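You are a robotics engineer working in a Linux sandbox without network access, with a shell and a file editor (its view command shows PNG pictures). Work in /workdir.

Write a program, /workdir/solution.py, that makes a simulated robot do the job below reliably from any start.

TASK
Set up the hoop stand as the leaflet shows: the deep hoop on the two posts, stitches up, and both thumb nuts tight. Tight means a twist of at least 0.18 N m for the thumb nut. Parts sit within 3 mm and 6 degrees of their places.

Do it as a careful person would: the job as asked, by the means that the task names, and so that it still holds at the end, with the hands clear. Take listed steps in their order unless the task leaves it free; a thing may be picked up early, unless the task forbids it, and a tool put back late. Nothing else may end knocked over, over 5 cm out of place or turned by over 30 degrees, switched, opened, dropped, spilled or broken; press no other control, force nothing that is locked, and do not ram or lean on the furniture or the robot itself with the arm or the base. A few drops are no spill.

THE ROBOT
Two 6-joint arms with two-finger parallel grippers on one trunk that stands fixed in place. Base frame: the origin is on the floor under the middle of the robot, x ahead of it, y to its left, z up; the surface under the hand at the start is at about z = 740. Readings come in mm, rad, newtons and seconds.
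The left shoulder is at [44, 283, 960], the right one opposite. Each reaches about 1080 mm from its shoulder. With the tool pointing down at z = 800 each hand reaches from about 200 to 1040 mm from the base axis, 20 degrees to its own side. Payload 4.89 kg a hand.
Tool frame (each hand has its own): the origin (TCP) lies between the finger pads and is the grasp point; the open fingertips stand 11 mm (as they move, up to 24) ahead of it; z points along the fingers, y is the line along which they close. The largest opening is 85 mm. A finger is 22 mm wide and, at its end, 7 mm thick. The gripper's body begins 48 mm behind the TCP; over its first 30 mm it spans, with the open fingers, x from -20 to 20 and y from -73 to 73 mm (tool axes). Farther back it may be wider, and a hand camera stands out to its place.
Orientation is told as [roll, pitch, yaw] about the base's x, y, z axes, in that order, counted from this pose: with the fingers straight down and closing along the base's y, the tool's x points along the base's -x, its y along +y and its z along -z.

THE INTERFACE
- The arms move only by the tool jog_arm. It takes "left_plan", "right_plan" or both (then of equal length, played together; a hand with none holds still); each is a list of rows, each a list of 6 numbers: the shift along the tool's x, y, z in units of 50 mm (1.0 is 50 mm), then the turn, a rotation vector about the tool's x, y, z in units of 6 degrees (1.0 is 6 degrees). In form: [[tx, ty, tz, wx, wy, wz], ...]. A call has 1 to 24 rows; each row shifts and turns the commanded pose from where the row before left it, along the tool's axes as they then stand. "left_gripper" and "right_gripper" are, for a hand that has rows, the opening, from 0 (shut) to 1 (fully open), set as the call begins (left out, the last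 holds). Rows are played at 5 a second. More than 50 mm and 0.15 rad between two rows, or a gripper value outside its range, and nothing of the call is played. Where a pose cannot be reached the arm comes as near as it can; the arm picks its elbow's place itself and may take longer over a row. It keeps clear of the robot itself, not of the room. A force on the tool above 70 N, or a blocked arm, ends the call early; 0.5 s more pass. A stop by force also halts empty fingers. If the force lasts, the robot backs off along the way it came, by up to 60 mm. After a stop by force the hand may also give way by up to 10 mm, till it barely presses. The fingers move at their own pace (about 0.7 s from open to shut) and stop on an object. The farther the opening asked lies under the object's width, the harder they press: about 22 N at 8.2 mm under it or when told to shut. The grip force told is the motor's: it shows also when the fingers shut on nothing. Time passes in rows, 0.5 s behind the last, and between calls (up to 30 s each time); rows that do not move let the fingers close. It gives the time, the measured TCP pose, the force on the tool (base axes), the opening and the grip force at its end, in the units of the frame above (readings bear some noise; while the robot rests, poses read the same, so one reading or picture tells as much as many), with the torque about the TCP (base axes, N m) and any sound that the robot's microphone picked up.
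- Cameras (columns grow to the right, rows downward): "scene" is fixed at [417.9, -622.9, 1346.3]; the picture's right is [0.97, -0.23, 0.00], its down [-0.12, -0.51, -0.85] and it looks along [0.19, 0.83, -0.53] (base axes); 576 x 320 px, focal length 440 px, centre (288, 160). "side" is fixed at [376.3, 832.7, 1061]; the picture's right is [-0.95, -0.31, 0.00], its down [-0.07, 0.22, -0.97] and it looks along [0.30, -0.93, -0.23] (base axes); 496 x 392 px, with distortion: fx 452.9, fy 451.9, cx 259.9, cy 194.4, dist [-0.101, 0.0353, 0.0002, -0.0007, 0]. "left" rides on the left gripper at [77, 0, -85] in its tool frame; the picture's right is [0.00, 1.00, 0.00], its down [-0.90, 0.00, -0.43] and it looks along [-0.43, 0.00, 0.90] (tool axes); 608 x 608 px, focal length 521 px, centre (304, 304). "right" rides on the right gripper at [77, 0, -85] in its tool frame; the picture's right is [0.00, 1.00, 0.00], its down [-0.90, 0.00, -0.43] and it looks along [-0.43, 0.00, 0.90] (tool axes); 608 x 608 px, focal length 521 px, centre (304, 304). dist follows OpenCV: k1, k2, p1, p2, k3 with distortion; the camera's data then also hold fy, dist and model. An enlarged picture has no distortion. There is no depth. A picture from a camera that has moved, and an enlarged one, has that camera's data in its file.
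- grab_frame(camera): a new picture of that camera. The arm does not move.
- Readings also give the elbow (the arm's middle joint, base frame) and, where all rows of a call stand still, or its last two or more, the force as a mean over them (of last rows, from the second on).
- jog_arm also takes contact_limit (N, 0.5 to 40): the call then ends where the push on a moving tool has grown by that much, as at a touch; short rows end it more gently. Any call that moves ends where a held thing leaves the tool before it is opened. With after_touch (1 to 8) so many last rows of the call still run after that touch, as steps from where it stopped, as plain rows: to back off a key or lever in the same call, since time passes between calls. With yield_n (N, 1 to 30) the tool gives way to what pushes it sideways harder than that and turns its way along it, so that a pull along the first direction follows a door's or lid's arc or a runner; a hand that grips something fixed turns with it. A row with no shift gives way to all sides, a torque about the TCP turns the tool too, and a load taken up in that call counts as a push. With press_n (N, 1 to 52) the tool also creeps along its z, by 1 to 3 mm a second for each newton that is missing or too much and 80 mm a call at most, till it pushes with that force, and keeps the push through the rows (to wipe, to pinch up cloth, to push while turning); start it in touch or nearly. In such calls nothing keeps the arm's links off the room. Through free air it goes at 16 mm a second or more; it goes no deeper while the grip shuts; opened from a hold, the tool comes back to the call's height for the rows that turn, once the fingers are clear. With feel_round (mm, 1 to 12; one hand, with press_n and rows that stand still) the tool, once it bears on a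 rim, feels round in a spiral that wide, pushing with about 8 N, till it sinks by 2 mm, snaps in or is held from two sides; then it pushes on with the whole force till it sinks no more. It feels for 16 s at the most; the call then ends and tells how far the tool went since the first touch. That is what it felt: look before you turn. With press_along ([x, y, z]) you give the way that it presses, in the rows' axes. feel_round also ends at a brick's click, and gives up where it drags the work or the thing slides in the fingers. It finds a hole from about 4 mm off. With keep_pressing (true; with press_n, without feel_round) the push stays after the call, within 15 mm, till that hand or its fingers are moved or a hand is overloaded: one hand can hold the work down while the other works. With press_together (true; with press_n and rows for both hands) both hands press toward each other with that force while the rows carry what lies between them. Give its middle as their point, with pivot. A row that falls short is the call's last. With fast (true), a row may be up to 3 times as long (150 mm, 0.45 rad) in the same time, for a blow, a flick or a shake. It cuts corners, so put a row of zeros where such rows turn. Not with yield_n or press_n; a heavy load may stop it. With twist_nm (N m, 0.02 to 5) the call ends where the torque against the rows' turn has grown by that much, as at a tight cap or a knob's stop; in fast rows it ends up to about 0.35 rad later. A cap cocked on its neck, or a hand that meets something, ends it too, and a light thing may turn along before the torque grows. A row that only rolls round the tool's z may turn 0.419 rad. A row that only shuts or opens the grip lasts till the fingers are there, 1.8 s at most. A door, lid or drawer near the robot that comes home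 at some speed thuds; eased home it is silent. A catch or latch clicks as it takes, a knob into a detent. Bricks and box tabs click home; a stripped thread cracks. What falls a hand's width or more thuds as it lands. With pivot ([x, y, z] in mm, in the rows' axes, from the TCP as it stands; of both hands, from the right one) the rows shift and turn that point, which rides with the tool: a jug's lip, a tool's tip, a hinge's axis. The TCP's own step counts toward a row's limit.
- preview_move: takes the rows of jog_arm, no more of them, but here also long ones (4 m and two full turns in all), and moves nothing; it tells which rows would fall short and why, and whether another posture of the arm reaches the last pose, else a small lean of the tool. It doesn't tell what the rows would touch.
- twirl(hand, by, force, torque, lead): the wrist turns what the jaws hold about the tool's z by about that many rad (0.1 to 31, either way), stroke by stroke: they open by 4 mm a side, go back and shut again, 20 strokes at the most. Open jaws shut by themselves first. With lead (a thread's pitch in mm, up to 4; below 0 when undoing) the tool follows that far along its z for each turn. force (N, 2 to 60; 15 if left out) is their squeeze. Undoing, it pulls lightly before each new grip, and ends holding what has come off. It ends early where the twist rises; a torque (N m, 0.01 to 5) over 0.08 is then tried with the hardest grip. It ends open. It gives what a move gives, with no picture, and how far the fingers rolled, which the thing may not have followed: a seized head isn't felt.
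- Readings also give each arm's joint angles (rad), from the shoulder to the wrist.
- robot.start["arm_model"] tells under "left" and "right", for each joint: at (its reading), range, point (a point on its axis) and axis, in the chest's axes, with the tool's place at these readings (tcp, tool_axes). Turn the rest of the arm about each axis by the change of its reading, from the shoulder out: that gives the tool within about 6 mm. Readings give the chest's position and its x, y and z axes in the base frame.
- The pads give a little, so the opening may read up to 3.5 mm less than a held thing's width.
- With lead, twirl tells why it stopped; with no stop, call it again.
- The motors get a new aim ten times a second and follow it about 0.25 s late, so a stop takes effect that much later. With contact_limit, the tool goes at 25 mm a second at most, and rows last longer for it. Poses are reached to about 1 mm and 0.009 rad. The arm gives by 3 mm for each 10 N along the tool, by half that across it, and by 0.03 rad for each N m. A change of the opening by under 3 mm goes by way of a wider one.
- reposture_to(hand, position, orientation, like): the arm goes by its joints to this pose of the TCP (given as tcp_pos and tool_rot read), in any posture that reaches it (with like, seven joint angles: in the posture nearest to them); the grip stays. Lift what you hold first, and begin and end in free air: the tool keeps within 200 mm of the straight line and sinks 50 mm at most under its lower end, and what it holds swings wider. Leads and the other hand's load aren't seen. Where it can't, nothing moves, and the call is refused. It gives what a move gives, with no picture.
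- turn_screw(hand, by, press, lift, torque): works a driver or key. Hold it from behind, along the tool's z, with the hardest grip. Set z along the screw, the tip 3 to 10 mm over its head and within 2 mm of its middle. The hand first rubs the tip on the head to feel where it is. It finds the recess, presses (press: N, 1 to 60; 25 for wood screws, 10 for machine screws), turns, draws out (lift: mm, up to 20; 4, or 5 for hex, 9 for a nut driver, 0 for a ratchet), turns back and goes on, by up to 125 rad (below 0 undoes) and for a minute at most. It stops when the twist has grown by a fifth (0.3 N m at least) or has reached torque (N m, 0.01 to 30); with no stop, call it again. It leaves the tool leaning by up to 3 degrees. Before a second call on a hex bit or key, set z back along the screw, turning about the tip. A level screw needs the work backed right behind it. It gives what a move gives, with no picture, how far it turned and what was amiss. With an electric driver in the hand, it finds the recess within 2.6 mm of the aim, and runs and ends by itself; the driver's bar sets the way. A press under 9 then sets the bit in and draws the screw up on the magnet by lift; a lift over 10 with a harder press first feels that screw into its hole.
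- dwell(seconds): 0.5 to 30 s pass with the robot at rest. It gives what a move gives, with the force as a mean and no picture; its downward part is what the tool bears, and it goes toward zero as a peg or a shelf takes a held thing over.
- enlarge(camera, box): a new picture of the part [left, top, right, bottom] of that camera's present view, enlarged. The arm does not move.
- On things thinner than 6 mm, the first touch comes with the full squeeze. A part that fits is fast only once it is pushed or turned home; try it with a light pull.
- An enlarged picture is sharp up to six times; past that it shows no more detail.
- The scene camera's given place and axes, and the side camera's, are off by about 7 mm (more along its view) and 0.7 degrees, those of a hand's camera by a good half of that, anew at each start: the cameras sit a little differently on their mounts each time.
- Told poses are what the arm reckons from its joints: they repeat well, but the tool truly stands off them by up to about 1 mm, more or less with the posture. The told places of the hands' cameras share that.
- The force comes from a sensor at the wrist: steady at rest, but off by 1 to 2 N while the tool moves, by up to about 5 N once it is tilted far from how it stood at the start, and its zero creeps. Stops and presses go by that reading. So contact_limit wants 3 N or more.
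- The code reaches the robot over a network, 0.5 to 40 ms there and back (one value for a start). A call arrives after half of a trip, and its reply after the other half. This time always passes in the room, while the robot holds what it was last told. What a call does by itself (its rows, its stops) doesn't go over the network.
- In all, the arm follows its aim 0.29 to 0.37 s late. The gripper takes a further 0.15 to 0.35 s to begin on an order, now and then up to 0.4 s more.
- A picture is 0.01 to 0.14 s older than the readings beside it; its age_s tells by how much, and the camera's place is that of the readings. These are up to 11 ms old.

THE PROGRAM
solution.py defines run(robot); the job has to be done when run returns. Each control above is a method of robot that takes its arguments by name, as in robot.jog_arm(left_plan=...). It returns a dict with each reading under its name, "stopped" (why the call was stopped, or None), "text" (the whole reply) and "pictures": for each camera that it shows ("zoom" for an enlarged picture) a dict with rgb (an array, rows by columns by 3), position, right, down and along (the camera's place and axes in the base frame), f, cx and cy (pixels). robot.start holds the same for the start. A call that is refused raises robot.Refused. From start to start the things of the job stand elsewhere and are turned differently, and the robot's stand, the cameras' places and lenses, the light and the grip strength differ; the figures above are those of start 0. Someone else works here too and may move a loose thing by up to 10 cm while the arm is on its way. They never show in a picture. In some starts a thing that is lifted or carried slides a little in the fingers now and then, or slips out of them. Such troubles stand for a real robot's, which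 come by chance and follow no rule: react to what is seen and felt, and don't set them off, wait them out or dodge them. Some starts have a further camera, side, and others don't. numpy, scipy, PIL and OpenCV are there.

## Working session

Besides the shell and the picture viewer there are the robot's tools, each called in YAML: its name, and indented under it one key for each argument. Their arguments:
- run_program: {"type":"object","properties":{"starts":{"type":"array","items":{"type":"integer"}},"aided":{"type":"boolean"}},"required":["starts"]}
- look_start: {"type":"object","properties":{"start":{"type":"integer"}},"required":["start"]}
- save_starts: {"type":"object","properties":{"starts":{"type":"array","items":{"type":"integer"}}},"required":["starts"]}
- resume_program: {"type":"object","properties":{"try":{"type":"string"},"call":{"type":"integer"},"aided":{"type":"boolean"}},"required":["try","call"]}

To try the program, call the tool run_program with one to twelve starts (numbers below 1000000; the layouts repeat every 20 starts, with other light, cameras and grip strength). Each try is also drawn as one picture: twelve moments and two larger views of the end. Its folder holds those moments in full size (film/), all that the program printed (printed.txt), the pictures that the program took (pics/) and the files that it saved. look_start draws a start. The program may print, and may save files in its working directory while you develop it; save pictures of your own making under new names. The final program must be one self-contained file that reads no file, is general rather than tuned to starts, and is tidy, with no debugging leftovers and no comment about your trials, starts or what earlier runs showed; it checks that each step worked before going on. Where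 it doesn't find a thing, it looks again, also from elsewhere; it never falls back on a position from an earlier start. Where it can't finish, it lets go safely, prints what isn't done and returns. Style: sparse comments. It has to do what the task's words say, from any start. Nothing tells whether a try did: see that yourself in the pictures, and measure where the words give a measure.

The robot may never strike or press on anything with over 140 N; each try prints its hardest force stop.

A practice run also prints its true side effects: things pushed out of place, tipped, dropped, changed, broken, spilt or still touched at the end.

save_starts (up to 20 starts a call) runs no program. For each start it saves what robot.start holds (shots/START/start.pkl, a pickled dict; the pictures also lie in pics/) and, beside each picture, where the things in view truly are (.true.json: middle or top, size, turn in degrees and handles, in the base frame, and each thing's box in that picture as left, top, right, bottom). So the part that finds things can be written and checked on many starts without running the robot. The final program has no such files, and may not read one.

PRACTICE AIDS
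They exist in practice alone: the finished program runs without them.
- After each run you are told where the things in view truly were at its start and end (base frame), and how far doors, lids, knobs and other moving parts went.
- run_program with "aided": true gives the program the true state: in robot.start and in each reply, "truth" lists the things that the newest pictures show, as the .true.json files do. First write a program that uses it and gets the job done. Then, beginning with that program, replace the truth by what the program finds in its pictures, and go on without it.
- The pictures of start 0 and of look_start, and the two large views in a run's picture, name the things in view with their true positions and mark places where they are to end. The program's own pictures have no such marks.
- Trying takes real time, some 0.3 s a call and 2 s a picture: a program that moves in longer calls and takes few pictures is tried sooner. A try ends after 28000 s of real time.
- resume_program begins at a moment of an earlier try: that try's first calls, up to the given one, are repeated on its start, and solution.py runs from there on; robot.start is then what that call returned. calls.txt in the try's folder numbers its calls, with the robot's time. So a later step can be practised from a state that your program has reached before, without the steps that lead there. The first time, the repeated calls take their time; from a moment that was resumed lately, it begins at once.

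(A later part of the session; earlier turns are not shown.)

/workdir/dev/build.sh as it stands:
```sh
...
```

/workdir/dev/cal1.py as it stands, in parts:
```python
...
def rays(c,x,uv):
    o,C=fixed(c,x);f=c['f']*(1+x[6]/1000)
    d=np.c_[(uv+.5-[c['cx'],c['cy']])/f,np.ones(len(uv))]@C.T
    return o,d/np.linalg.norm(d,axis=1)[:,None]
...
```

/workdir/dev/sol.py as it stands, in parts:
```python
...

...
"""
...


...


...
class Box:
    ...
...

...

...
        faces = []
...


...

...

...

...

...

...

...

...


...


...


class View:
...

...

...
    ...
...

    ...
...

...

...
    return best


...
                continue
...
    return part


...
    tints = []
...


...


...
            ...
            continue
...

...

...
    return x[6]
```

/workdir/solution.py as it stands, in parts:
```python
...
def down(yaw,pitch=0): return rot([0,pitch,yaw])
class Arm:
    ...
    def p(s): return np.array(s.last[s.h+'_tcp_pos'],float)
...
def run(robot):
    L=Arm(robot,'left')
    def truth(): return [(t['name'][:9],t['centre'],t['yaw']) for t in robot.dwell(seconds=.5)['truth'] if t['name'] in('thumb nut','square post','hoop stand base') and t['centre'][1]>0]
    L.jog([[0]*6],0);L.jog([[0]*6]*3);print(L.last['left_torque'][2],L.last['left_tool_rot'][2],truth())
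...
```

```bash
cd /workdir
mkdir -p dev/src; cat > dev/src/1_shapes.py <<'E'
"""Assembles the hoop stand: posts into the base, hoop onto the studs, thumb nuts tight.

Lengths are in mm, angles in rad; poses are 4x4 matrices in the base frame.
"""
import itertools

import cv2
import numpy as np
from scipy import ndimage
from scipy.optimize import least_squares
from scipy.spatial.transform import Rotation

BENCH = 740.0
BASE_HEIGHT = 30.0
SPAN = 88.0
TENON, POST_BODY, STUD_TIP = 20.0, 85.0, 107.0
TAB, CLOTH = 14.0, 16.0
NUT_HEIGHT, NUT_RADIUS, PITCH = 14.0, 13.7, 1.25
EX, EY, EZ = np.eye(3)


class Setback(Exception):
    """A step did not work out; it may be tried again after a fresh look."""


# ---------------------------------------------------------------- poses

def pose_of(place=(0, 0, 0), turn=(0, 0, 0)):
    pose = np.eye(4)
    pose[:3, :3] = Rotation.from_rotvec(np.array(turn, float)).as_matrix()
    pose[:3, 3] = place
    return pose


def flat(x, y, z, yaw=0.0):
    return pose_of((x, y, z), EZ * yaw)


def tool_pose(place, yaw, pitch=0.0, roll=0.0):
    pose = pose_of(place)
    pose[:3, :3] = Rotation.from_euler('xyz', [roll, pitch, yaw]).as_matrix() @ np.diag([-1.0, 1.0, -1.0])
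    return pose


def apply(pose, points):
    return np.asarray(points, float) @ pose[:3, :3].T + pose[:3, 3]


def inverse(pose):
    return np.linalg.inv(pose)


def shifted(pose, offset):
    return pose_of(offset) @ pose


def at_height(pose, z):
    return shifted(pose, EZ * (z - pose[2, 3]))


def turned(pose, turn, centre):
    return pose_of(centre, turn) @ pose_of(-np.asarray(centre)) @ pose


def turn_between(a, b):
    return Rotation.from_matrix(b[:3, :3] @ a[:3, :3].T).as_rotvec()


def bearing(vector):
    return np.arctan2(vector[1], vector[0])


def wrap(angle, period=2 * np.pi):
    return (angle + period / 2) % period - period / 2


def norm(vectors):
    return np.linalg.norm(vectors, axis=-1)


def unit(vectors):
    return vectors / np.maximum(norm(vectors), 1e-9)[..., None]


def spokes(count):
    angles = np.arange(count) * 2 * np.pi / count
    return np.c_[np.cos(angles), np.sin(angles), np.zeros(count)]


def spread(half, spacing):
    """Evenly spaced samples within [-half, half], clear of the ends."""
    count = max(2, int(round(2 * half / spacing)))
    return (np.arange(count) + 0.5) * 2 * half / count - half


def grid(*axes):
    return np.stack(np.meshgrid(*axes, indexing='ij'), -1).reshape(-1, len(axes)).astype(float)


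# ---------------------------------------------------------------- shapes

class Box:
    def __init__(self, centre, half, colour=None, bevel=0.0, spacing=2.5):
        self.centre, self.half = np.array(centre, float), np.array(half, float)
        self.colour, self.bevel, self.spacing = colour, bevel, spacing

    def excess(self, local):
        return np.abs(local) - self.half

    def distance(self, points):
        excess = self.excess(points - self.centre)
        return norm(np.maximum(excess, 0)) + np.minimum(excess.max(-1), 0)

    def span(self, origin, rays, grow):
        half = self.half + grow
        ends = (np.array([-half, half])[:, None] - origin) / np.where(np.abs(rays) < 1e-9, 1e-9, rays)
        return ends.min(0).max(-1), ends.max(0).min(-1)

    def hides(self, eye, points, grow):
        enter, leave = self.span(eye - self.centre, points - eye, grow - 0.5 * self.bevel)
        return (enter < leave) & (enter < 1) & (leave > 0)

    def rims(self):
        """Yields edge samples as (points, the normals of the two faces, how far those extend)."""
        axes, core = np.eye(3), self.half - self.bevel
        for i, j, k in ((0, 1, 2), (1, 2, 0), (2, 0, 1)):
            for a, b in itertools.product((-axes[j], axes[j]), (-axes[k], axes[k])):
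                points = np.outer(spread(core[i] - 1, self.spacing), axes[i]) + (a + b) * core
                yield points + self.centre, a + 0 * points, b + 0 * points, 2 * core[k], 2 * core[j]

    def edges(self, eye, focal):
        """Yields (points, tangents) on the outline and on the creases that stand clear of it."""
        for points, a, b, extent_a, extent_b in self.rims():
            sight, scale = unit(eye - points), focal / norm(eye - points)
            seen_a, seen_b = (sight * a).sum(1), (sight * b).sum(1)
            tangents = np.cross(a, b)
            outward = unit(np.cross(tangents, sight))
            outward *= np.sign((outward * (a + b)).sum(1))[:, None]
            keep = seen_a * seen_b < 0
            if self.bevel < 1:
                keep |= np.minimum(seen_a * extent_a, seen_b * extent_b) * scale > 7
            outward[seen_a * seen_b >= 0] = unit(a + b)[seen_a * seen_b >= 0]
            yield (points + self.bevel * outward)[keep], tangents[keep]

    def skin(self, spacing, inset=0.0):
        """Points on the faces, that far from their borders."""
        faces = []
        for axis in range(3):
            ticks = [np.linspace(inset - h, h - inset, int(2 * (h - inset) / spacing) + 2) for h in self.half]
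            ticks[axis] = [-self.half[axis], self.half[axis]]
            faces.append(grid(*ticks))
        return np.vstack(faces) + self.centre


class Drum(Box):
    """A cylinder along z."""

    def __init__(self, radius, low, high, colour=None, spacing=2.0):
        super().__init__((0, 0, (low + high) / 2), (radius, radius, (high - low) / 2), colour, 0.0, spacing)

    def excess(self, local):
        return np.stack([norm(local[..., :2]), np.abs(local[..., 2])], -1) - self.half[1:]

    def span(self, origin, rays, grow):
        enter, leave = super().span(origin, rays, grow)
        a, b = (rays[:, :2] ** 2).sum(1) + 1e-9, rays[:, :2] @ origin[:2]
        root = np.sqrt(np.maximum(b * b - a * (origin[:2] @ origin[:2] - (self.half[0] + grow) ** 2), 0))
        return np.maximum(enter, (-b - root) / a), np.minimum(leave, (-b + root) / a)

    def rims(self):
        radius, _, height = self.half
        radial = spokes(int(2 * np.pi * radius / self.spacing))
        for cap in (-EZ, EZ):
            yield self.centre + radial * radius + cap * height, cap + 0 * radial, radial, 2 * radius, 2 * height

    def edges(self, eye, focal):
        radius, _, height = self.half
        if self.colour != 'steel':
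            yield from super().edges(eye, focal)
        if norm(eye[:2]) > radius + 0.2 * norm(eye - self.centre):
            for angle in bearing(eye) + np.array([-1, 1]) * np.arccos(radius / norm(eye[:2])):
                points = grid([radius * np.cos(angle)], [radius * np.sin(angle)], spread(height - 1, self.spacing))
                yield points + self.centre, EZ + 0 * points

    def skin(self, spacing, inset=0.0):
        radius, _, height = self.half
        rings = [(radius, z) for z in np.linspace(inset - height, height - inset, int(2 * height / spacing) + 2)]
        rings += itertools.product(np.arange(radius - inset, 0, -spacing), (-height, height))
        return np.vstack([spokes(int(2 * np.pi * r / spacing) + 4) * r + EZ * z for r, z in rings]) + self.centre


def circle(x, z, radius, count):
    radial = spokes(count)
    return radial * radius + (x, 0, z), np.cross(EZ, radial)


def square(x, z, half, spacing):
    along = spread(half - 1, spacing)
    tangents = np.repeat(spokes(4), len(along), 0)
    return tangents * np.tile(along, 4)[:, None] + np.cross(tangents, EZ) * half + (x, 0, z), tangents


class Shape:
    """Solids, and marks (the rims of holes and the like) on faces that look up or down."""

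    def __init__(self, name, solids, marks=(), under_marks=()):
        self.name, self.solids, self.marks, self.under_marks = name, solids, marks, under_marks
        self.skins = [solid.skin(2.5 * solid.spacing, min(3.0, solid.half.min())) for solid in solids]
        self.hull = np.vstack([solid.skin(12.0) for solid in solids])

    def distance(self, points):
        return np.min([solid.distance(points) for solid in self.solids], 0)

    def hides(self, eye, points, grow=-0.4):
        return np.any([solid.hides(eye, points, grow) for solid in self.solids], 0)

    def edges(self, eye, focal):
        """Visible edge samples: points, tangents, and which of them lie on marks."""
        lines = [line for solid in self.solids if solid.colour for line in solid.edges(eye, focal)]
        first_mark = sum(len(points) for points, _ in lines)
        for marks, side in ((self.marks, 1), (self.under_marks, -1)):
            lines += [mark for mark in marks if side * unit(eye - mark[0][0])[2] > 0.25]
        points, tangents = (np.vstack(column) for column in zip(*lines))
        seen = ~self.hides(eye, points)
        return points[seen], tangents[seen], (np.arange(len(points)) >= first_mark)[seen]


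BASE = Shape('base',
             [Box((0, 0, -12), (115, 45, 12), 'walnut', 0.4, 7.0), Box((0, 0, -27), (112, 42, 3))],
             [square(side * SPAN, 0, 9.6, 1.5) for side in (-1, 1)])
POST = Shape('post',
             [Box((0, 0, POST_BODY / 2), (12, 12, POST_BODY / 2), 'beech', 1.5),
              Box((0, 0, 1 - TENON / 2), (9, 9, TENON / 2 + 1), 'beech', 1.0, 1.5),
              Drum(3.9, POST_BODY, STUD_TIP - 1, 'steel')],
             [circle(0, STUD_TIP, 3.0, 16)])
HOOP = Shape('hoop',
             [Drum(66, 0, CLOTH, 'cloth', 6.0), Box((0, 71, 8), (15, 6, 5))]
             + [Box((side * 82, 0, TAB / 2), (19, 12, TAB / 2), 'beech', 0.0, 2.0) for side in (-1, 1)],
             [circle(0, CLOTH, 62.2, 64)] + [circle(side * SPAN, TAB, 4.8, 28) for side in (-1, 1)])
NUT = Shape('thumb nut',
            [Drum(NUT_RADIUS, 4, NUT_HEIGHT, 'brass'), Drum(8, 0, 4)],
            [circle(0, NUT_HEIGHT, 4.9, 28)])
RACK = Shape('rack', [Box((0, 0, 8), (52, 19, 8))])


def fingertip(opening):
    """How far the fingertips stand ahead of the TCP."""
    return np.sqrt(57.0 ** 2 - (opening / 2 - 6.5) ** 2) - 33.3


def gripper(opening):
    tip, gap = fingertip(opening), opening / 2
    solids = []
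    for side in (-1, 1):
        solids += [Box((0, side * (gap + 4), tip - 19), (11, 4, 19)),
                   Box((0, side * (gap + 11), tip - 26), (8, 4, 20)),
                   Box((0, side * (gap + 15), tip - 50), (17, 16, 12)),
                   Box((0, side * 36, -78), (20, 36, 34))]
    solids += [Drum(42, -200, -72), Box((-45, 0, -107), (9, 21, 22)), Box((70, 0, -100), (30, 22, 25))]
    return Shape('gripper', solids)


class Part:
    def __init__(self, shape, pose):
        self.shape, self.pose = shape, pose

    @property
    def place(self):
        return self.pose[:3, 3]

    @property
    def yaw(self):
        return bearing(self.pose[:3, 0])

    @property
    def tilt(self):
        return np.arccos(np.clip(self.pose[2, 2], -1, 1))

    def at(self, pose):
        return Part(self.shape, pose)

    def point(self, x=0.0, y=0.0, z=0.0):
        return apply(self.pose, (x, y, z))

    def hull(self):
        return apply(self.pose, self.shape.hull)

    def distance(self, points):
        return self.shape.distance(apply(inverse(self.pose), points))

    def hides(self, eye, points):
        into = inverse(self.pose)
        return self.shape.hides(apply(into, eye), apply(into, points), 0.7)
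E
```

```text
(no output)
```

```bash
cd /workdir; cat > dev/src/2_vision.py <<'E'


# ---------------------------------------------------------------- pictures

def ramp(values, zero, one):
    return np.clip((values - zero) / (one - zero), 0, 1)


def sample(image, pixels, outside=0.0):
    """Bilinear samples of an image at an array of (column, row) pairs."""
    count = pixels[..., 0].size
    table = np.resize(np.clip(pixels, -1e4, 1e4).astype(np.float32), (count // 1024 + 1, 1024, 2))
    values = cv2.remap(image, table, None, cv2.INTER_LINEAR, borderValue=(outside,) * 4)
    return values.reshape(-1, *image.shape[2:])[:count].reshape(pixels.shape[:-1] + image.shape[2:])


class View:
    """A picture from a hand's camera; mount is the correction to that camera's told pose."""

    def __init__(self, picture, mount, fingers):
        self.mount, self.fingers = mount, fingers
        self.told = pose_of(picture['position'])
        axes = np.stack([picture['right'], picture['down'], picture['along']], 1)
        self.told[:3, :3] = Rotation.from_matrix(axes).as_matrix()
        self.focal, self.centre = picture['f'], np.array([picture['cx'], picture['cy']]) - 0.5
        self.rgb = np.ascontiguousarray(picture['rgb'], np.uint8)
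        self.analyse()

    def analyse(self):
        """Balances the colours on the grey bench, then maps materials and edge directions."""
        rgb = cv2.GaussianBlur(self.rgb.astype(np.float32), (0, 0), 0.8)
        coarse = rgb[::4, ::4].reshape(-1, 3)
        grey = coarse[(np.ptp(coarse, axis=1) < 0.24 * coarse.max(1)) & (coarse.max(1) > 85)
                      & (coarse[:, 1] < 1.04 * coarse[:, [0, 2]].max(1))]
        white = np.median(grey, 0) if len(grey) > 400 else np.array([165, 155, 145], np.float32)
        rgb /= white
        hue, saturation, value = cv2.split(cv2.cvtColor(rgb, cv2.COLOR_RGB2HSV))
        hue = wrap(hue, 360.0)

        def band(low, high):
            return ramp(hue, low - 4, low) * ramp(hue, high + 4, high)

        beech = band(25, 48) * ramp(saturation, 0.18, 0.3) * ramp(value, 0.2, 0.3)
        pale = ramp(saturation, 0.3, 0.18)
        green = band(75, 170) * ramp(saturation, 0.08, 0.14)
        self.value = value
        self.colours = {
            'beech': beech,
            'walnut': band(-15, 23) * ramp(saturation, 0.1, 0.2) * ramp(value, 1.5, 1.2),
            'brass': band(37, 72) * ramp(saturation, 0.15, 0.3),
            'glare': ramp(self.rgb[..., :2].min(2).astype(np.float32), 225, 245),
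            'steel': pale,
            'cloth': np.maximum(pale * ramp(value, 0.6, 0.9), beech),
            'green': green,
            'bench': np.maximum(ramp(saturation, 0.22, 0.16), green) * ramp(value, 0.3, 0.4)}
        red, green, blue = cv2.split(rgb)
        self.tones = cv2.merge([(red + green + blue) / 3, 0.8 * (red - blue), 0.8 * (red - green)])
        dx, dy = (cv2.Sobel(self.tones, cv2.CV_32F, *order, scale=1 / 8) for order in ((1, 0), (0, 1)))
        xx, yy, xy = (dx * dx).sum(2), (dy * dy).sum(2), (dx * dy).sum(2)
        self.grain = cv2.GaussianBlur(cv2.merge([xx - yy, 2 * xy]) / (xx + yy + 0.03 ** 2)[..., None], (0, 0), 1.0)

    @property
    def camera(self):
        return self.told @ pose_of(self.mount[:3], self.mount[3:])

    @property
    def eye(self):
        return self.camera[:3, 3]

    def project(self, points):
        local = apply(inverse(self.camera), points)
        return local[..., :2] / np.maximum(local[..., 2:], 1.0) * self.focal + self.centre

    def on_plane(self, pixels, z):
        rays = np.c_[(pixels - self.centre) / self.focal, np.ones(len(pixels))] @ self.camera[:3, :3].T
        return self.eye + rays * ((z - self.eye[2]) / rays[:, 2:])

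    def sees(self, points, others=()):
        pixels = self.project(points)
        seen = ((pixels > 6) & (pixels < np.array(self.rgb.shape[1::-1]) - 7)).all(-1)
        for part in (self.fingers, *others):
            if seen.any():
                seen[seen] = ~part.hides(self.eye, points[seen])
        return seen

    def edges(self, part, others=()):
        points, tangents, marks = part.shape.edges(apply(inverse(part.pose), self.eye), self.focal)
        points, tangents = apply(part.pose, points), tangents @ part.pose[:3, :3].T
        seen = self.sees(points, others)
        return points[seen], tangents[seen], marks[seen]

    def normals(self, points, tangents):
        along = unit(self.project(points + 0.1 * tangents) - self.project(points))
        return np.stack([-along[..., 1], along[..., 0]], -1)

    def edge_match(self, points, normals):
        """From 1 where the picture has an edge with that normal to -1 where it has one across."""
        grain = sample(self.grain, self.project(points))
        x, y = normals[..., 0], normals[..., 1]
        return grain[..., 0] * (x * x - y * y) + grain[..., 1] * 2 * x * y

    def edge_offsets(self, pixels, normals, reach):
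        """How far along each normal the likeliest edge lies (pixels), and how clear it is."""
        steps = np.arange(-reach - 1.5, reach + 1.6, 0.5)
        lines = pixels[:, None] + steps[:, None] * normals[:, None]
        sideways = (normals[:, ::-1] * (-1.5, 1.5))[:, None]
        profile = sum(sample(self.tones, lines + k * sideways) for k in (-1, 0, 1)) / 3
        slope = norm(profile[:, 2:] - profile[:, :-2])
        before, middle, after, steps = slope[:, :-2], slope[:, 1:-1], slope[:, 2:], steps[2:-2]
        merit = np.sqrt(middle) * ((middle >= before) & (middle > after)) * np.exp(-0.7 * (steps / reach) ** 2)
        best = np.arange(len(pixels)), merit.argmax(1)
        bend = np.maximum(2 * middle[best] - before[best] - after[best], 1e-6)
        offsets = steps[best[1]] + np.clip(0.25 * (after[best] - before[best]) / bend, -0.5, 0.5)
        return offsets, ramp(middle[best], 0.008, 0.03) * (merit[best] > 0)

    def colour(self, name, points):
        return sample(self.colours[name], self.project(points))


# ---------------------------------------------------------------- fitting shapes to pictures

def slide(part, views, offsets, turns=((0, 0, 0),), others=(), centre=None):
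    """The part at whichever of the shifts and turns matches the pictures' edges best."""
    centre = part.place if centre is None else centre
    best, best_score = part, -np.inf
    for turn in turns:
        trial = part.at(turned(part.pose, turn, centre))
        scores, count = np.zeros(len(offsets)), 10
        for view in views:
            points, tangents, _ = view.edges(trial, others)
            if len(points):
                scores += view.edge_match(points + offsets[:, None], view.normals(points, tangents)).sum(1)
                count += len(points)
        if scores.max() / count > best_score:
            best, best_score = trial.at(shifted(trial.pose, offsets[scores.argmax()])), scores.max() / count
    return best


def ticks(half, step):
    return np.arange(-int(half / step), int(half / step) + 1) * step


def slide_flat(part, views, reach, swing=0.0, others=()):
    step = min(norm(view.eye - part.place) / view.focal for view in views) * 2
    lever = norm(part.hull()[:, :2] - part.place[:2]).max()
    offsets = grid(ticks(reach, step), ticks(reach, step), [0])
    return slide(part, views, offsets, np.outer(ticks(swing, 1.5 * step / lever), EZ), others)


def refine(part, views, slack, others=(), frame=None):
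    """Fits the part's edges; slack is how far it may shift along and turn about the frame's axes."""
    frame = pose_of(part.place) if frame is None else frame
    axes, centre = frame[:3, :3].T, frame[:3, 3]
    stiffness = np.diag(1 / np.maximum(slack, 1e-5) ** 2)
    moved = np.zeros(6)
    for reach in (6, 5, 4, 3, 2.5, 2.5):
        lhs, rhs = stiffness.copy(), -stiffness @ moved
        for view in views:
            points, tangents, _ = view.edges(part, others)
            if not len(points):
                continue
            pixels, normals = view.project(points), view.normals(points, tangents)
            offsets, clear = view.edge_offsets(pixels, normals, reach)
            motions = [axis + 0 * points for axis in axes] + [np.cross(axis, points - centre) for axis in axes]
            rates = np.stack([((view.project(points + 1e-3 * m) - pixels) * normals).sum(1) for m in motions], 1) * 1e3
            weights = 0.5 * clear / (1 + (offsets / (0.35 * reach)) ** 2)
            lhs += rates.T @ (rates * weights[:, None])
            rhs += rates.T @ (offsets * weights)
        step = np.linalg.solve(lhs, rhs)
        moved += step
        part = part.at(shifted(turned(part.pose, step[3:] @ axes, centre), step[:3] @ axes))
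        centre = centre + step[:3] @ axes
    return part


def support(part, view, others=()):
    """The shares of the part's outline, marks and colours that the picture bears out; nan where unseen."""
    points, tangents, marks = view.edges(part, others)
    if len(points) < 20:
        return np.full(3, np.nan)
    normals = view.normals(points, tangents)
    offsets, clear = view.edge_offsets(view.project(points), normals, 3)
    leeway = np.maximum(1.0, 0.4 * view.focal / norm(points - view.eye))
    met = (np.abs(offsets) < leeway) & (clear > 0.2) & (view.edge_match(points, normals) > 0.05)
    tints = []
    for solid, skin in zip(part.shape.solids, part.shape.skins):
        skin = apply(part.pose, skin[~part.shape.hides(apply(inverse(part.pose), view.eye), skin, -0.05)])
        skin = skin[view.sees(skin, others)]
        if solid.colour and len(skin):
            glare = view.colour('glare', skin) if solid.colour == 'brass' else 0
            tints.extend(np.maximum(view.colour(solid.colour, skin), glare))
    return np.array([np.mean(x) if len(x) >= 8 else np.nan for x in (met[~marks], met[marks], tints)])


def credence(part, views, others=()):
    """The weakest kind of support, each kind averaged over the pictures that show it."""
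    table = np.array([support(part, view, others) for view in views])
    kinds = [column[np.isfinite(column)].mean() for column in table.T if np.isfinite(column).any()]
    return min(kinds) if len(kinds) >= 2 else 0.0


def calibrate(views, hoop_place, cloth_z, cloth_slack):
    """The camera's mount and the cloth's height that make the cloth's specks coincide in all views."""
    sift, matcher = cv2.SIFT_create(contrastThreshold=0.015, enable_precise_upscale=True), cv2.BFMatcher()
    features = []
    for view in views:
        mask = np.zeros(view.rgb.shape[:2], np.uint8)
        rim = view.project(spokes(40) * 64 + (*hoop_place[:2], cloth_z))
        cv2.fillPoly(mask, [rim.round().astype(np.int32)], 255)
        points, codes = sift.detectAndCompute(cv2.cvtColor(view.rgb, cv2.COLOR_RGB2GRAY), mask)
        if len(points) > 10:
            features.append((view, np.array([point.pt for point in points]), codes))
    pairs = []
    for (a, pixels_a, codes_a), (b, pixels_b, codes_b) in itertools.combinations(features, 2):
        matches = [m for m, rival in matcher.knnMatch(codes_a, codes_b, 2) if m.distance < 0.75 * rival.distance]
        if len(matches) < 15:
            continue
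        in_a, in_b = pixels_a[[m.queryIdx for m in matches]], pixels_b[[m.trainIdx for m in matches]]
        gaps = a.on_plane(in_a, cloth_z) - b.on_plane(in_b, cloth_z)
        keep = np.flatnonzero(norm(gaps - np.median(gaps, 0)) < 4)
        keep = keep[::len(keep) // 100 + 1]
        if len(keep) >= 12:
            pairs.append((a, in_a[keep], b, in_b[keep]))
    if len({id(view) for pair in pairs for view in pair[::2]}) < len(views):
        raise Setback('the cloth was not matched between pictures')
    mount = views[0].mount

    def misfit(x):
        mount[:] = x[:6]
        gaps = [(a.on_plane(in_a, x[6]) - b.on_plane(in_b, x[6]))[:, :2].ravel() for a, in_a, b, in_b in pairs]
        return np.concatenate(gaps)

    start = np.r_[np.zeros(6), cloth_z]
    slack = np.array([3, 3, 3, 0.006, 0.006, 0.006, cloth_slack])
    x, weights = start, 1.0
    for _ in range(4):
        x = least_squares(lambda x: np.r_[weights * misfit(x), (x - start) / slack], x, x_scale=slack).x
        weights = 1 / np.sqrt(1 + (misfit(x) / 0.3) ** 2)
    if np.percentile(np.abs(misfit(x)), 75) > 0.45 or np.abs((x - start) / slack)[:6].max() > 4.5:
        mount[:] = 0
        raise Setback('the pictures of the cloth disagree')
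    return x[6]
E
cat > dev/build.sh <<'E'
cd /workdir; cat dev/src/[0-9]_*.py > dev/sol.py
if [ -n "$1" ]; then cat dev/sol.py "$@" > solution.py; else cp dev/sol.py solution.py; fi
E
cat > dev/viz.py <<'E'
import sys;sys.path.insert(0,'/workdir/dev')
from sol import *
import pickle,json,glob,time
np.set_printoptions(suppress=True,precision=2,linewidth=200,floatmode='fixed')
def draw(view,parts,others=(),size=450,crop=True):
    im=view.rgb[...,::-1].copy();px=[view.project(view.edges(p,others)[0]) for p in parts]
    a=np.vstack(px) if px else np.zeros((0,2))
    if crop and len(a): c=(a.min(0)+a.max(0))/2;h=max(np.ptp(a,axis=0).max()/2*1.15,30)
    else: c=np.array([303.5,303.5]);h=304
    k=size/2/h;M=np.array([[k,0,size/2-k*c[0]],[0,k,size/2-k*c[1]]])
    im=cv2.warpAffine(im,M,(size,size),flags=cv2.INTER_CUBIC)
    for q in a@M[:,:2].T+M[:,2]: cv2.circle(im,tuple((q*16).round().astype(int)),16,(255,255,0),-1,cv2.LINE_AA,4)
    return im
def sheet(ims,cols,name='/workdir/dev/v.png'):
    ims=list(ims)
    while len(ims)%cols: ims.append(np.zeros_like(ims[0]))
    cv2.imwrite(name,np.vstack([np.hstack(ims[i:i+cols]) for i in range(0,len(ims),cols)]))
def label(im,t): cv2.putText(im,str(t),(3,14),0,0.5,(0,255,0),1,cv2.LINE_AA);return im
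E
cat > dev/t1.py <<'E'
from viz import *
log=pickle.load(open('/workdir/runs/003_start0/log.pkl','rb'))[:13]
m=np.zeros(6);G=gripper(85)
def mk(l):
    T=np.eye(4);T[:3,:3]=l[2];T[:3,3]=l[1];return View(l[3],m,Part(G,T))
t=time.time();V=[mk(l) for l in log];print(time.time()-t)
t=time.time();print(calibrate([V[i] for i in(2,3,5,6)],[662,232],756,5),m*[1,1,1,1e3,1e3,1e3],time.time()-t)
ims=[]
for p,vs,sw in((Part(HOOP,flat(660,230,740,-.2)),(5,1,6),.1),(Part(BASE,flat(735,18,770,-1.45)),(11,12,10),.1),(Part(POST,flat(577,116,760,0.1)),(7,8,9,10),.2),(Part(NUT,flat(627,23,740)),(11,12,7,9),0)):
    for vv in [[i] for i in vs]+[vs]:
        t=time.time();W=[V[i] for i in vv]
        q=refine(slide_flat(p,W,6,sw),W,[9,9,9,0,0,.2*(sw>0)])
        print(p.shape.name,vv,q.place,round(np.degrees(q.yaw),2),support(q,W[0]),round(time.time()-t,2))
    ims+=[draw(V[i],[q],size=400) for i in vs[-3:]]
sheet(ims,4)
E
cat dev/src/[0-9]_*.py > dev/sol.py; cd dev; python3 t1.py
```

```text
0.893967866897583
756.2488153977448 [-3.43  0.43  0.49  3.04  3.60  0.47] 0.5502536296844482
hoop [5] [654.35 224.35 740.00] -17.03 [nan nan nan] 0.08
hoop [1] [654.64 224.64 740.00] -16.74 [nan nan nan] 0.08
hoop [6] [654.49 224.49 740.00] -16.89 [nan nan nan] 0.08
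hoop (5, 1, 6) [654.64 224.64 740.00] -16.74 [nan nan nan] 0.22
base [11] [729.61  12.61 770.00] -88.33 [nan nan nan] 0.04
base [12] [729.62  12.62 770.00] -88.32 [nan nan nan] 0.04
base [10] [729.20  12.20 770.00] -88.73 [nan nan nan] 0.04
base (11, 12, 10) [729.62  12.62 770.00] -88.32 [nan nan nan] 0.12
post [7] [571.60 110.60 760.00] -5.2 [nan nan nan] 0.03
post [8] [571.70 110.70 760.00] -5.0 [nan nan nan] 0.04
post [9] [571.18 110.18 760.00] -4.09 [nan nan nan] 0.04
post [10] [572.19 111.19 760.00] -0.36 [nan nan nan] 0.03
post (7, 8, 9, 10) [571.18 110.18 760.00] -4.09 [nan nan nan] 0.13
thumb nut [11] [622.08  18.08 740.00] 0.0 [nan nan nan] 0.01
thumb nut [12] [621.57  17.57 740.00] 0.0 [nan nan nan] 0.01
thumb nut [7] [621.04  17.04 740.00] 0.0 [nan nan nan] 0.01
thumb nut [9] [621.05  17.05 740.00] 0.0 [nan nan nan] 0.01
thumb nut (11, 12, 7, 9) [621.57  17.57 740.00] 0.0 [nan nan nan] 0.02
```

View /workdir/dev/v.png

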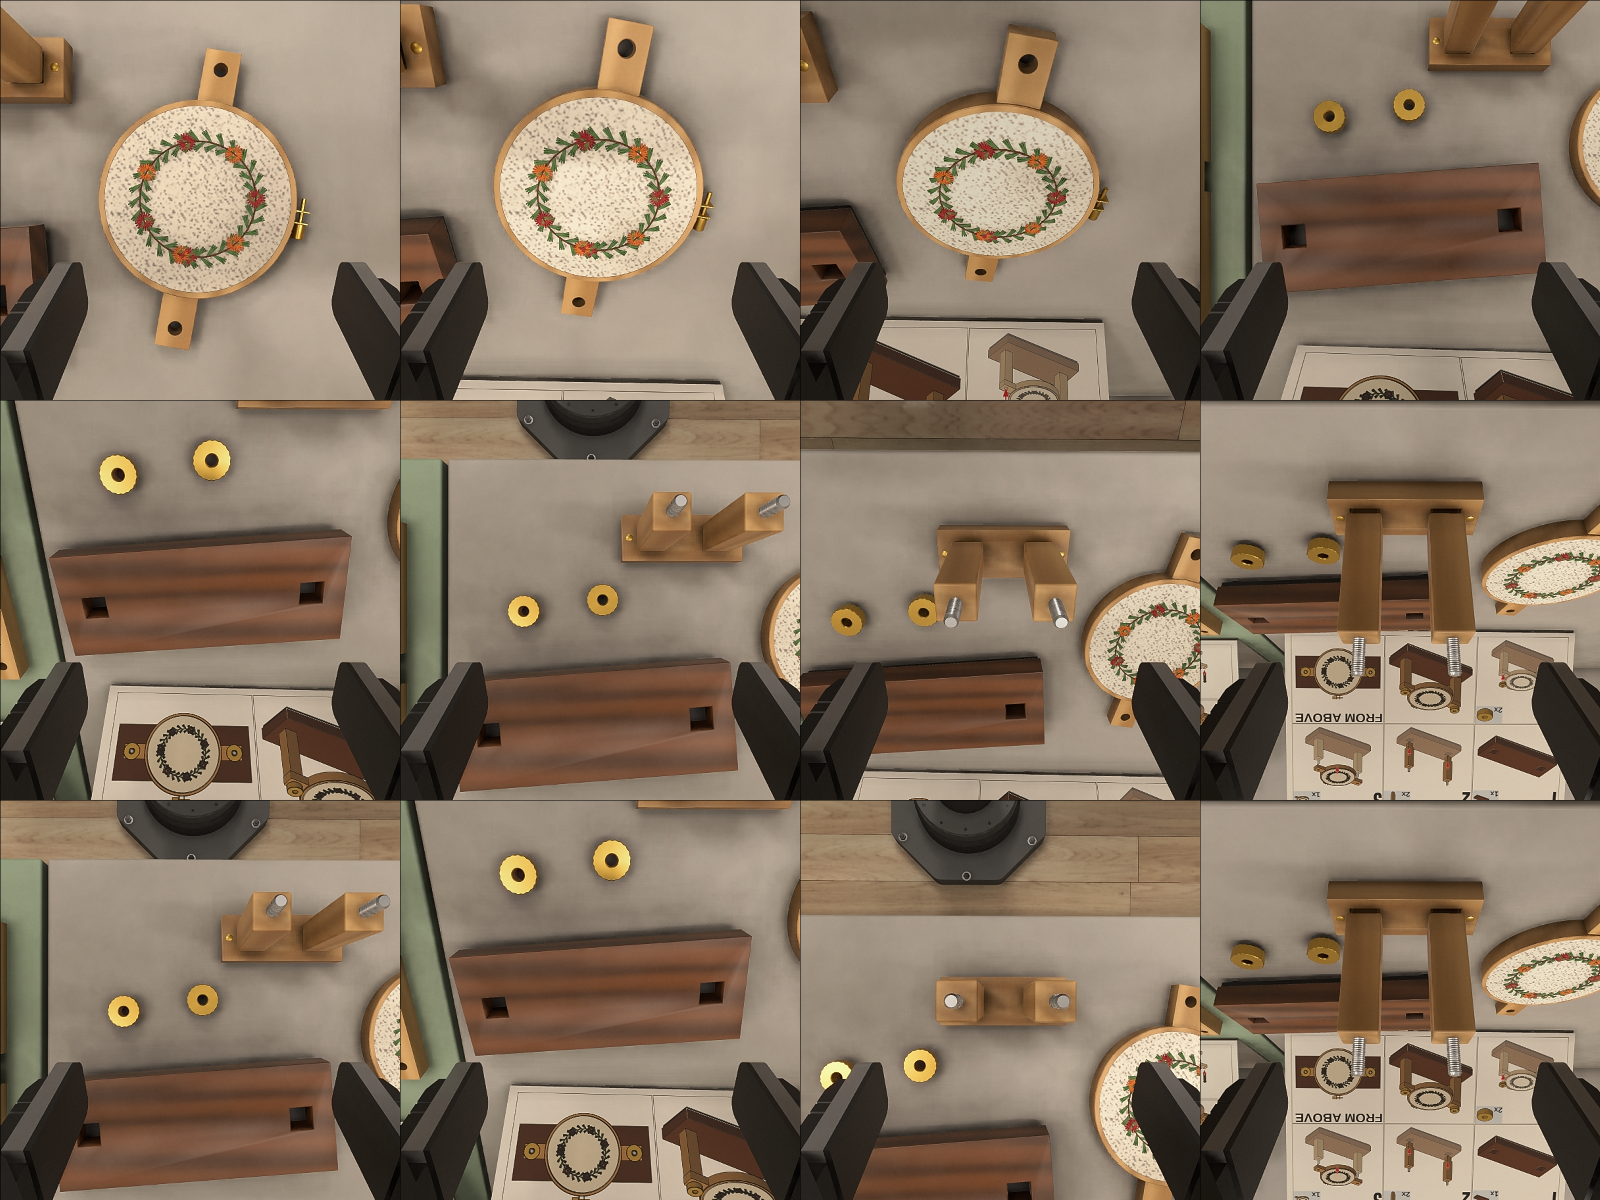

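```bash
cd /workdir; cat > dev/ed.py <<'E'
def sub(f,*pairs):
    p='/workdir/dev/src/'+f;s=open(p).read()
    for a,b in zip(pairs[::2],pairs[1::2]):
        assert s.count(a)==1,(s.count(a),a)
        s=s.replace(a,b)
    open(p,'w').write(s)
def between(f,a,b,new):
    p='/workdir/dev/src/'+f;s=open(p).read()
    assert s.count(a)==1,(s.count(a),a)
    i=s.index(a);j=s.index(b,i+1) if b else len(s)
    open(p,'w').write(s[:i]+new+s[j:])
E
cd dev; python3 - <<'E'
from ed import *
sub('1_shapes.py',"(enter < 1) & (leave > 0)","(enter < 1) & (enter > 0)")
sub('2_vision.py',"""    @property
    def camera(self):
        return self.told @ pose_of(self.mount[:3], self.mount[3:])

    @property
    def eye(self):
        return self.camera[:3, 3]
""","""    def remount(self, mount):
        self.camera = self.told @ pose_of(mount[:3], mount[3:])
        self.eye = self.camera[:3, 3]
""","        self.mount, self.fingers = mount, fingers\n","        self.fingers = fingers\n","        self.analyse()\n","        self.remount(mount)\n        self.analyse()\n",
"local = apply(inverse(self.camera), points)","local = (points - self.eye) @ self.camera[:3, :3]")
between('2_vision.py',"    mount = views[0].mount\n",None,'''
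    def misfit(x):
        for view, pose_error in zip(views, x[7:].reshape(-1, 6)):
            view.remount(x[:6] + pose_error)
        gaps = [(a.on_plane(in_a, x[6]) - b.on_plane(in_b, x[6]))[:, :2].ravel() for a, in_a, b, in_b in pairs]
        return np.concatenate(gaps)

    slack = np.r_[[3] * 3, [0.006] * 3, cloth_slack, ([0.15] * 3 + [0.0006] * 3) * len(views)]
    start = np.r_[np.zeros(6), cloth_z, np.zeros(6 * len(views))]
    x, weights = start, 3.0
    for _ in range(4):
        x = least_squares(lambda x: np.r_[weights * misfit(x), (x - start) / slack], x, x_scale=slack, ftol=1e-4).x
        weights = 5 / np.sqrt(1 + (misfit(x) / 0.25) ** 2)
    if np.percentile(np.abs(misfit(x)), 75) > 0.4 or np.abs((x - start) / slack).max() > 4.5:
        raise Setback('the pictures of the cloth disagree')
    return x[:6], x[6]
''')
s=open('t1.py').read().replace("print(calibrate([V[i] for i in(2,3,5,6)],[662,232],756,5),m*[1,1,1,1e3,1e3,1e3],time.time()-t)","""
for ss in((1,2,3),(1,2,6),(2,3,6),(2,3,5),(0,1,2,3,4,5,6),(2,3,5,6)):
    [v.remount(np.zeros(6)) for v in V]
    m,z=calibrate([V[i] for i in ss],[662,232],756,3);print(ss,z,m*[1,1,1,1e3,1e3,1e3],time.time()-t);t=time.time()
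[v.remount(m) for v in V]""").replace('size=400','size=330');open('t1.py','w').write(s)
E
cat src/[0-9]_*.py > sol.py; python3 t1.py
```

```text
0.8666744232177734
(1, 2, 3) 759.0815445164324 [-3.58  1.32  4.05  1.29  4.25  3.32] 0.40078163146972656
(1, 2, 6) 756.9862994963921 [-3.75  0.56  3.29  2.79  5.21 -0.93] 0.3498561382293701
(2, 3, 6) 756.7775984987023 [-3.65  0.44  3.16  2.06  4.65  1.10] 0.335343599319458
(2, 3, 5) 755.8778023648697 [-3.90 -0.10  2.75  1.13  5.40  2.41] 0.3569042682647705
(0, 1, 2, 3, 4, 5, 6) 756.2941893572487 [-4.08  0.13  2.99  1.60  6.50 -0.89] 1.3656361103057861
(2, 3, 5, 6) 756.2941203285357 [-3.90  0.15  5.55  1.76  5.86  0.19] 0.5231575965881348
hoop [5] [661.80 231.96 735.92] -9.78 [0.97 0.97 0.95] 0.11
hoop [1] [663.11 232.00 736.03] -9.82 [0.95 0.97 0.96] 0.11
hoop [6] [664.10 231.79 736.86] -9.77 [0.86 0.99 0.94] 0.12
hoop (5, 1, 6) [662.98 231.86 737.44] -9.78 [0.55 0.31 0.95] 0.33
base [11] [733.12  15.72 766.15] -85.65 [1.00 0.99 0.97] 0.06
base [12] [734.64  15.37 766.23] -85.75 [0.98 1.00 0.95] 0.06
base [10] [733.38  15.58 765.64] -85.7 [0.98 1.00 0.94] 0.06
base (11, 12, 10) [733.27  15.46 766.59] -85.67 [0.99 0.85 0.99] 0.17
post [7] [575.07 118.51 757.33] -0.11 [0.89 1.00 0.96] 0.04
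post [8] [576.60 118.69 756.60] 0.18 [0.88 1.00 0.98] 0.05
post [9] [577.73 118.40 758.36] 0.13 [0.75  nan 0.93] 0.05
post [10] [575.07 118.91 756.16] 0.21 [0.87 0.88 0.99] 0.04
post (7, 8, 9, 10) [575.39 118.15 758.86] 1.08 [0.56 1.00 0.93] 0.16
thumb nut [11] [626.12  22.15 727.35] 0.0 [0.75 1.00 0.97] 0.01
thumb nut [12] [630.26  21.92 728.85] -0.0 [1.00 1.00 0.93] 0.01
thumb nut [7] [630.20  19.57 727.85] -0.0 [0.75 1.00 0.94] 0.01
thumb nut [9] [635.67  20.38 735.32] -0.0 [0.97 0.50 0.94] 0.01
thumb nut (11, 12, 7, 9) [629.45  21.74 738.99] 0.0 [0.47 1.00 0.82] 0.04
```

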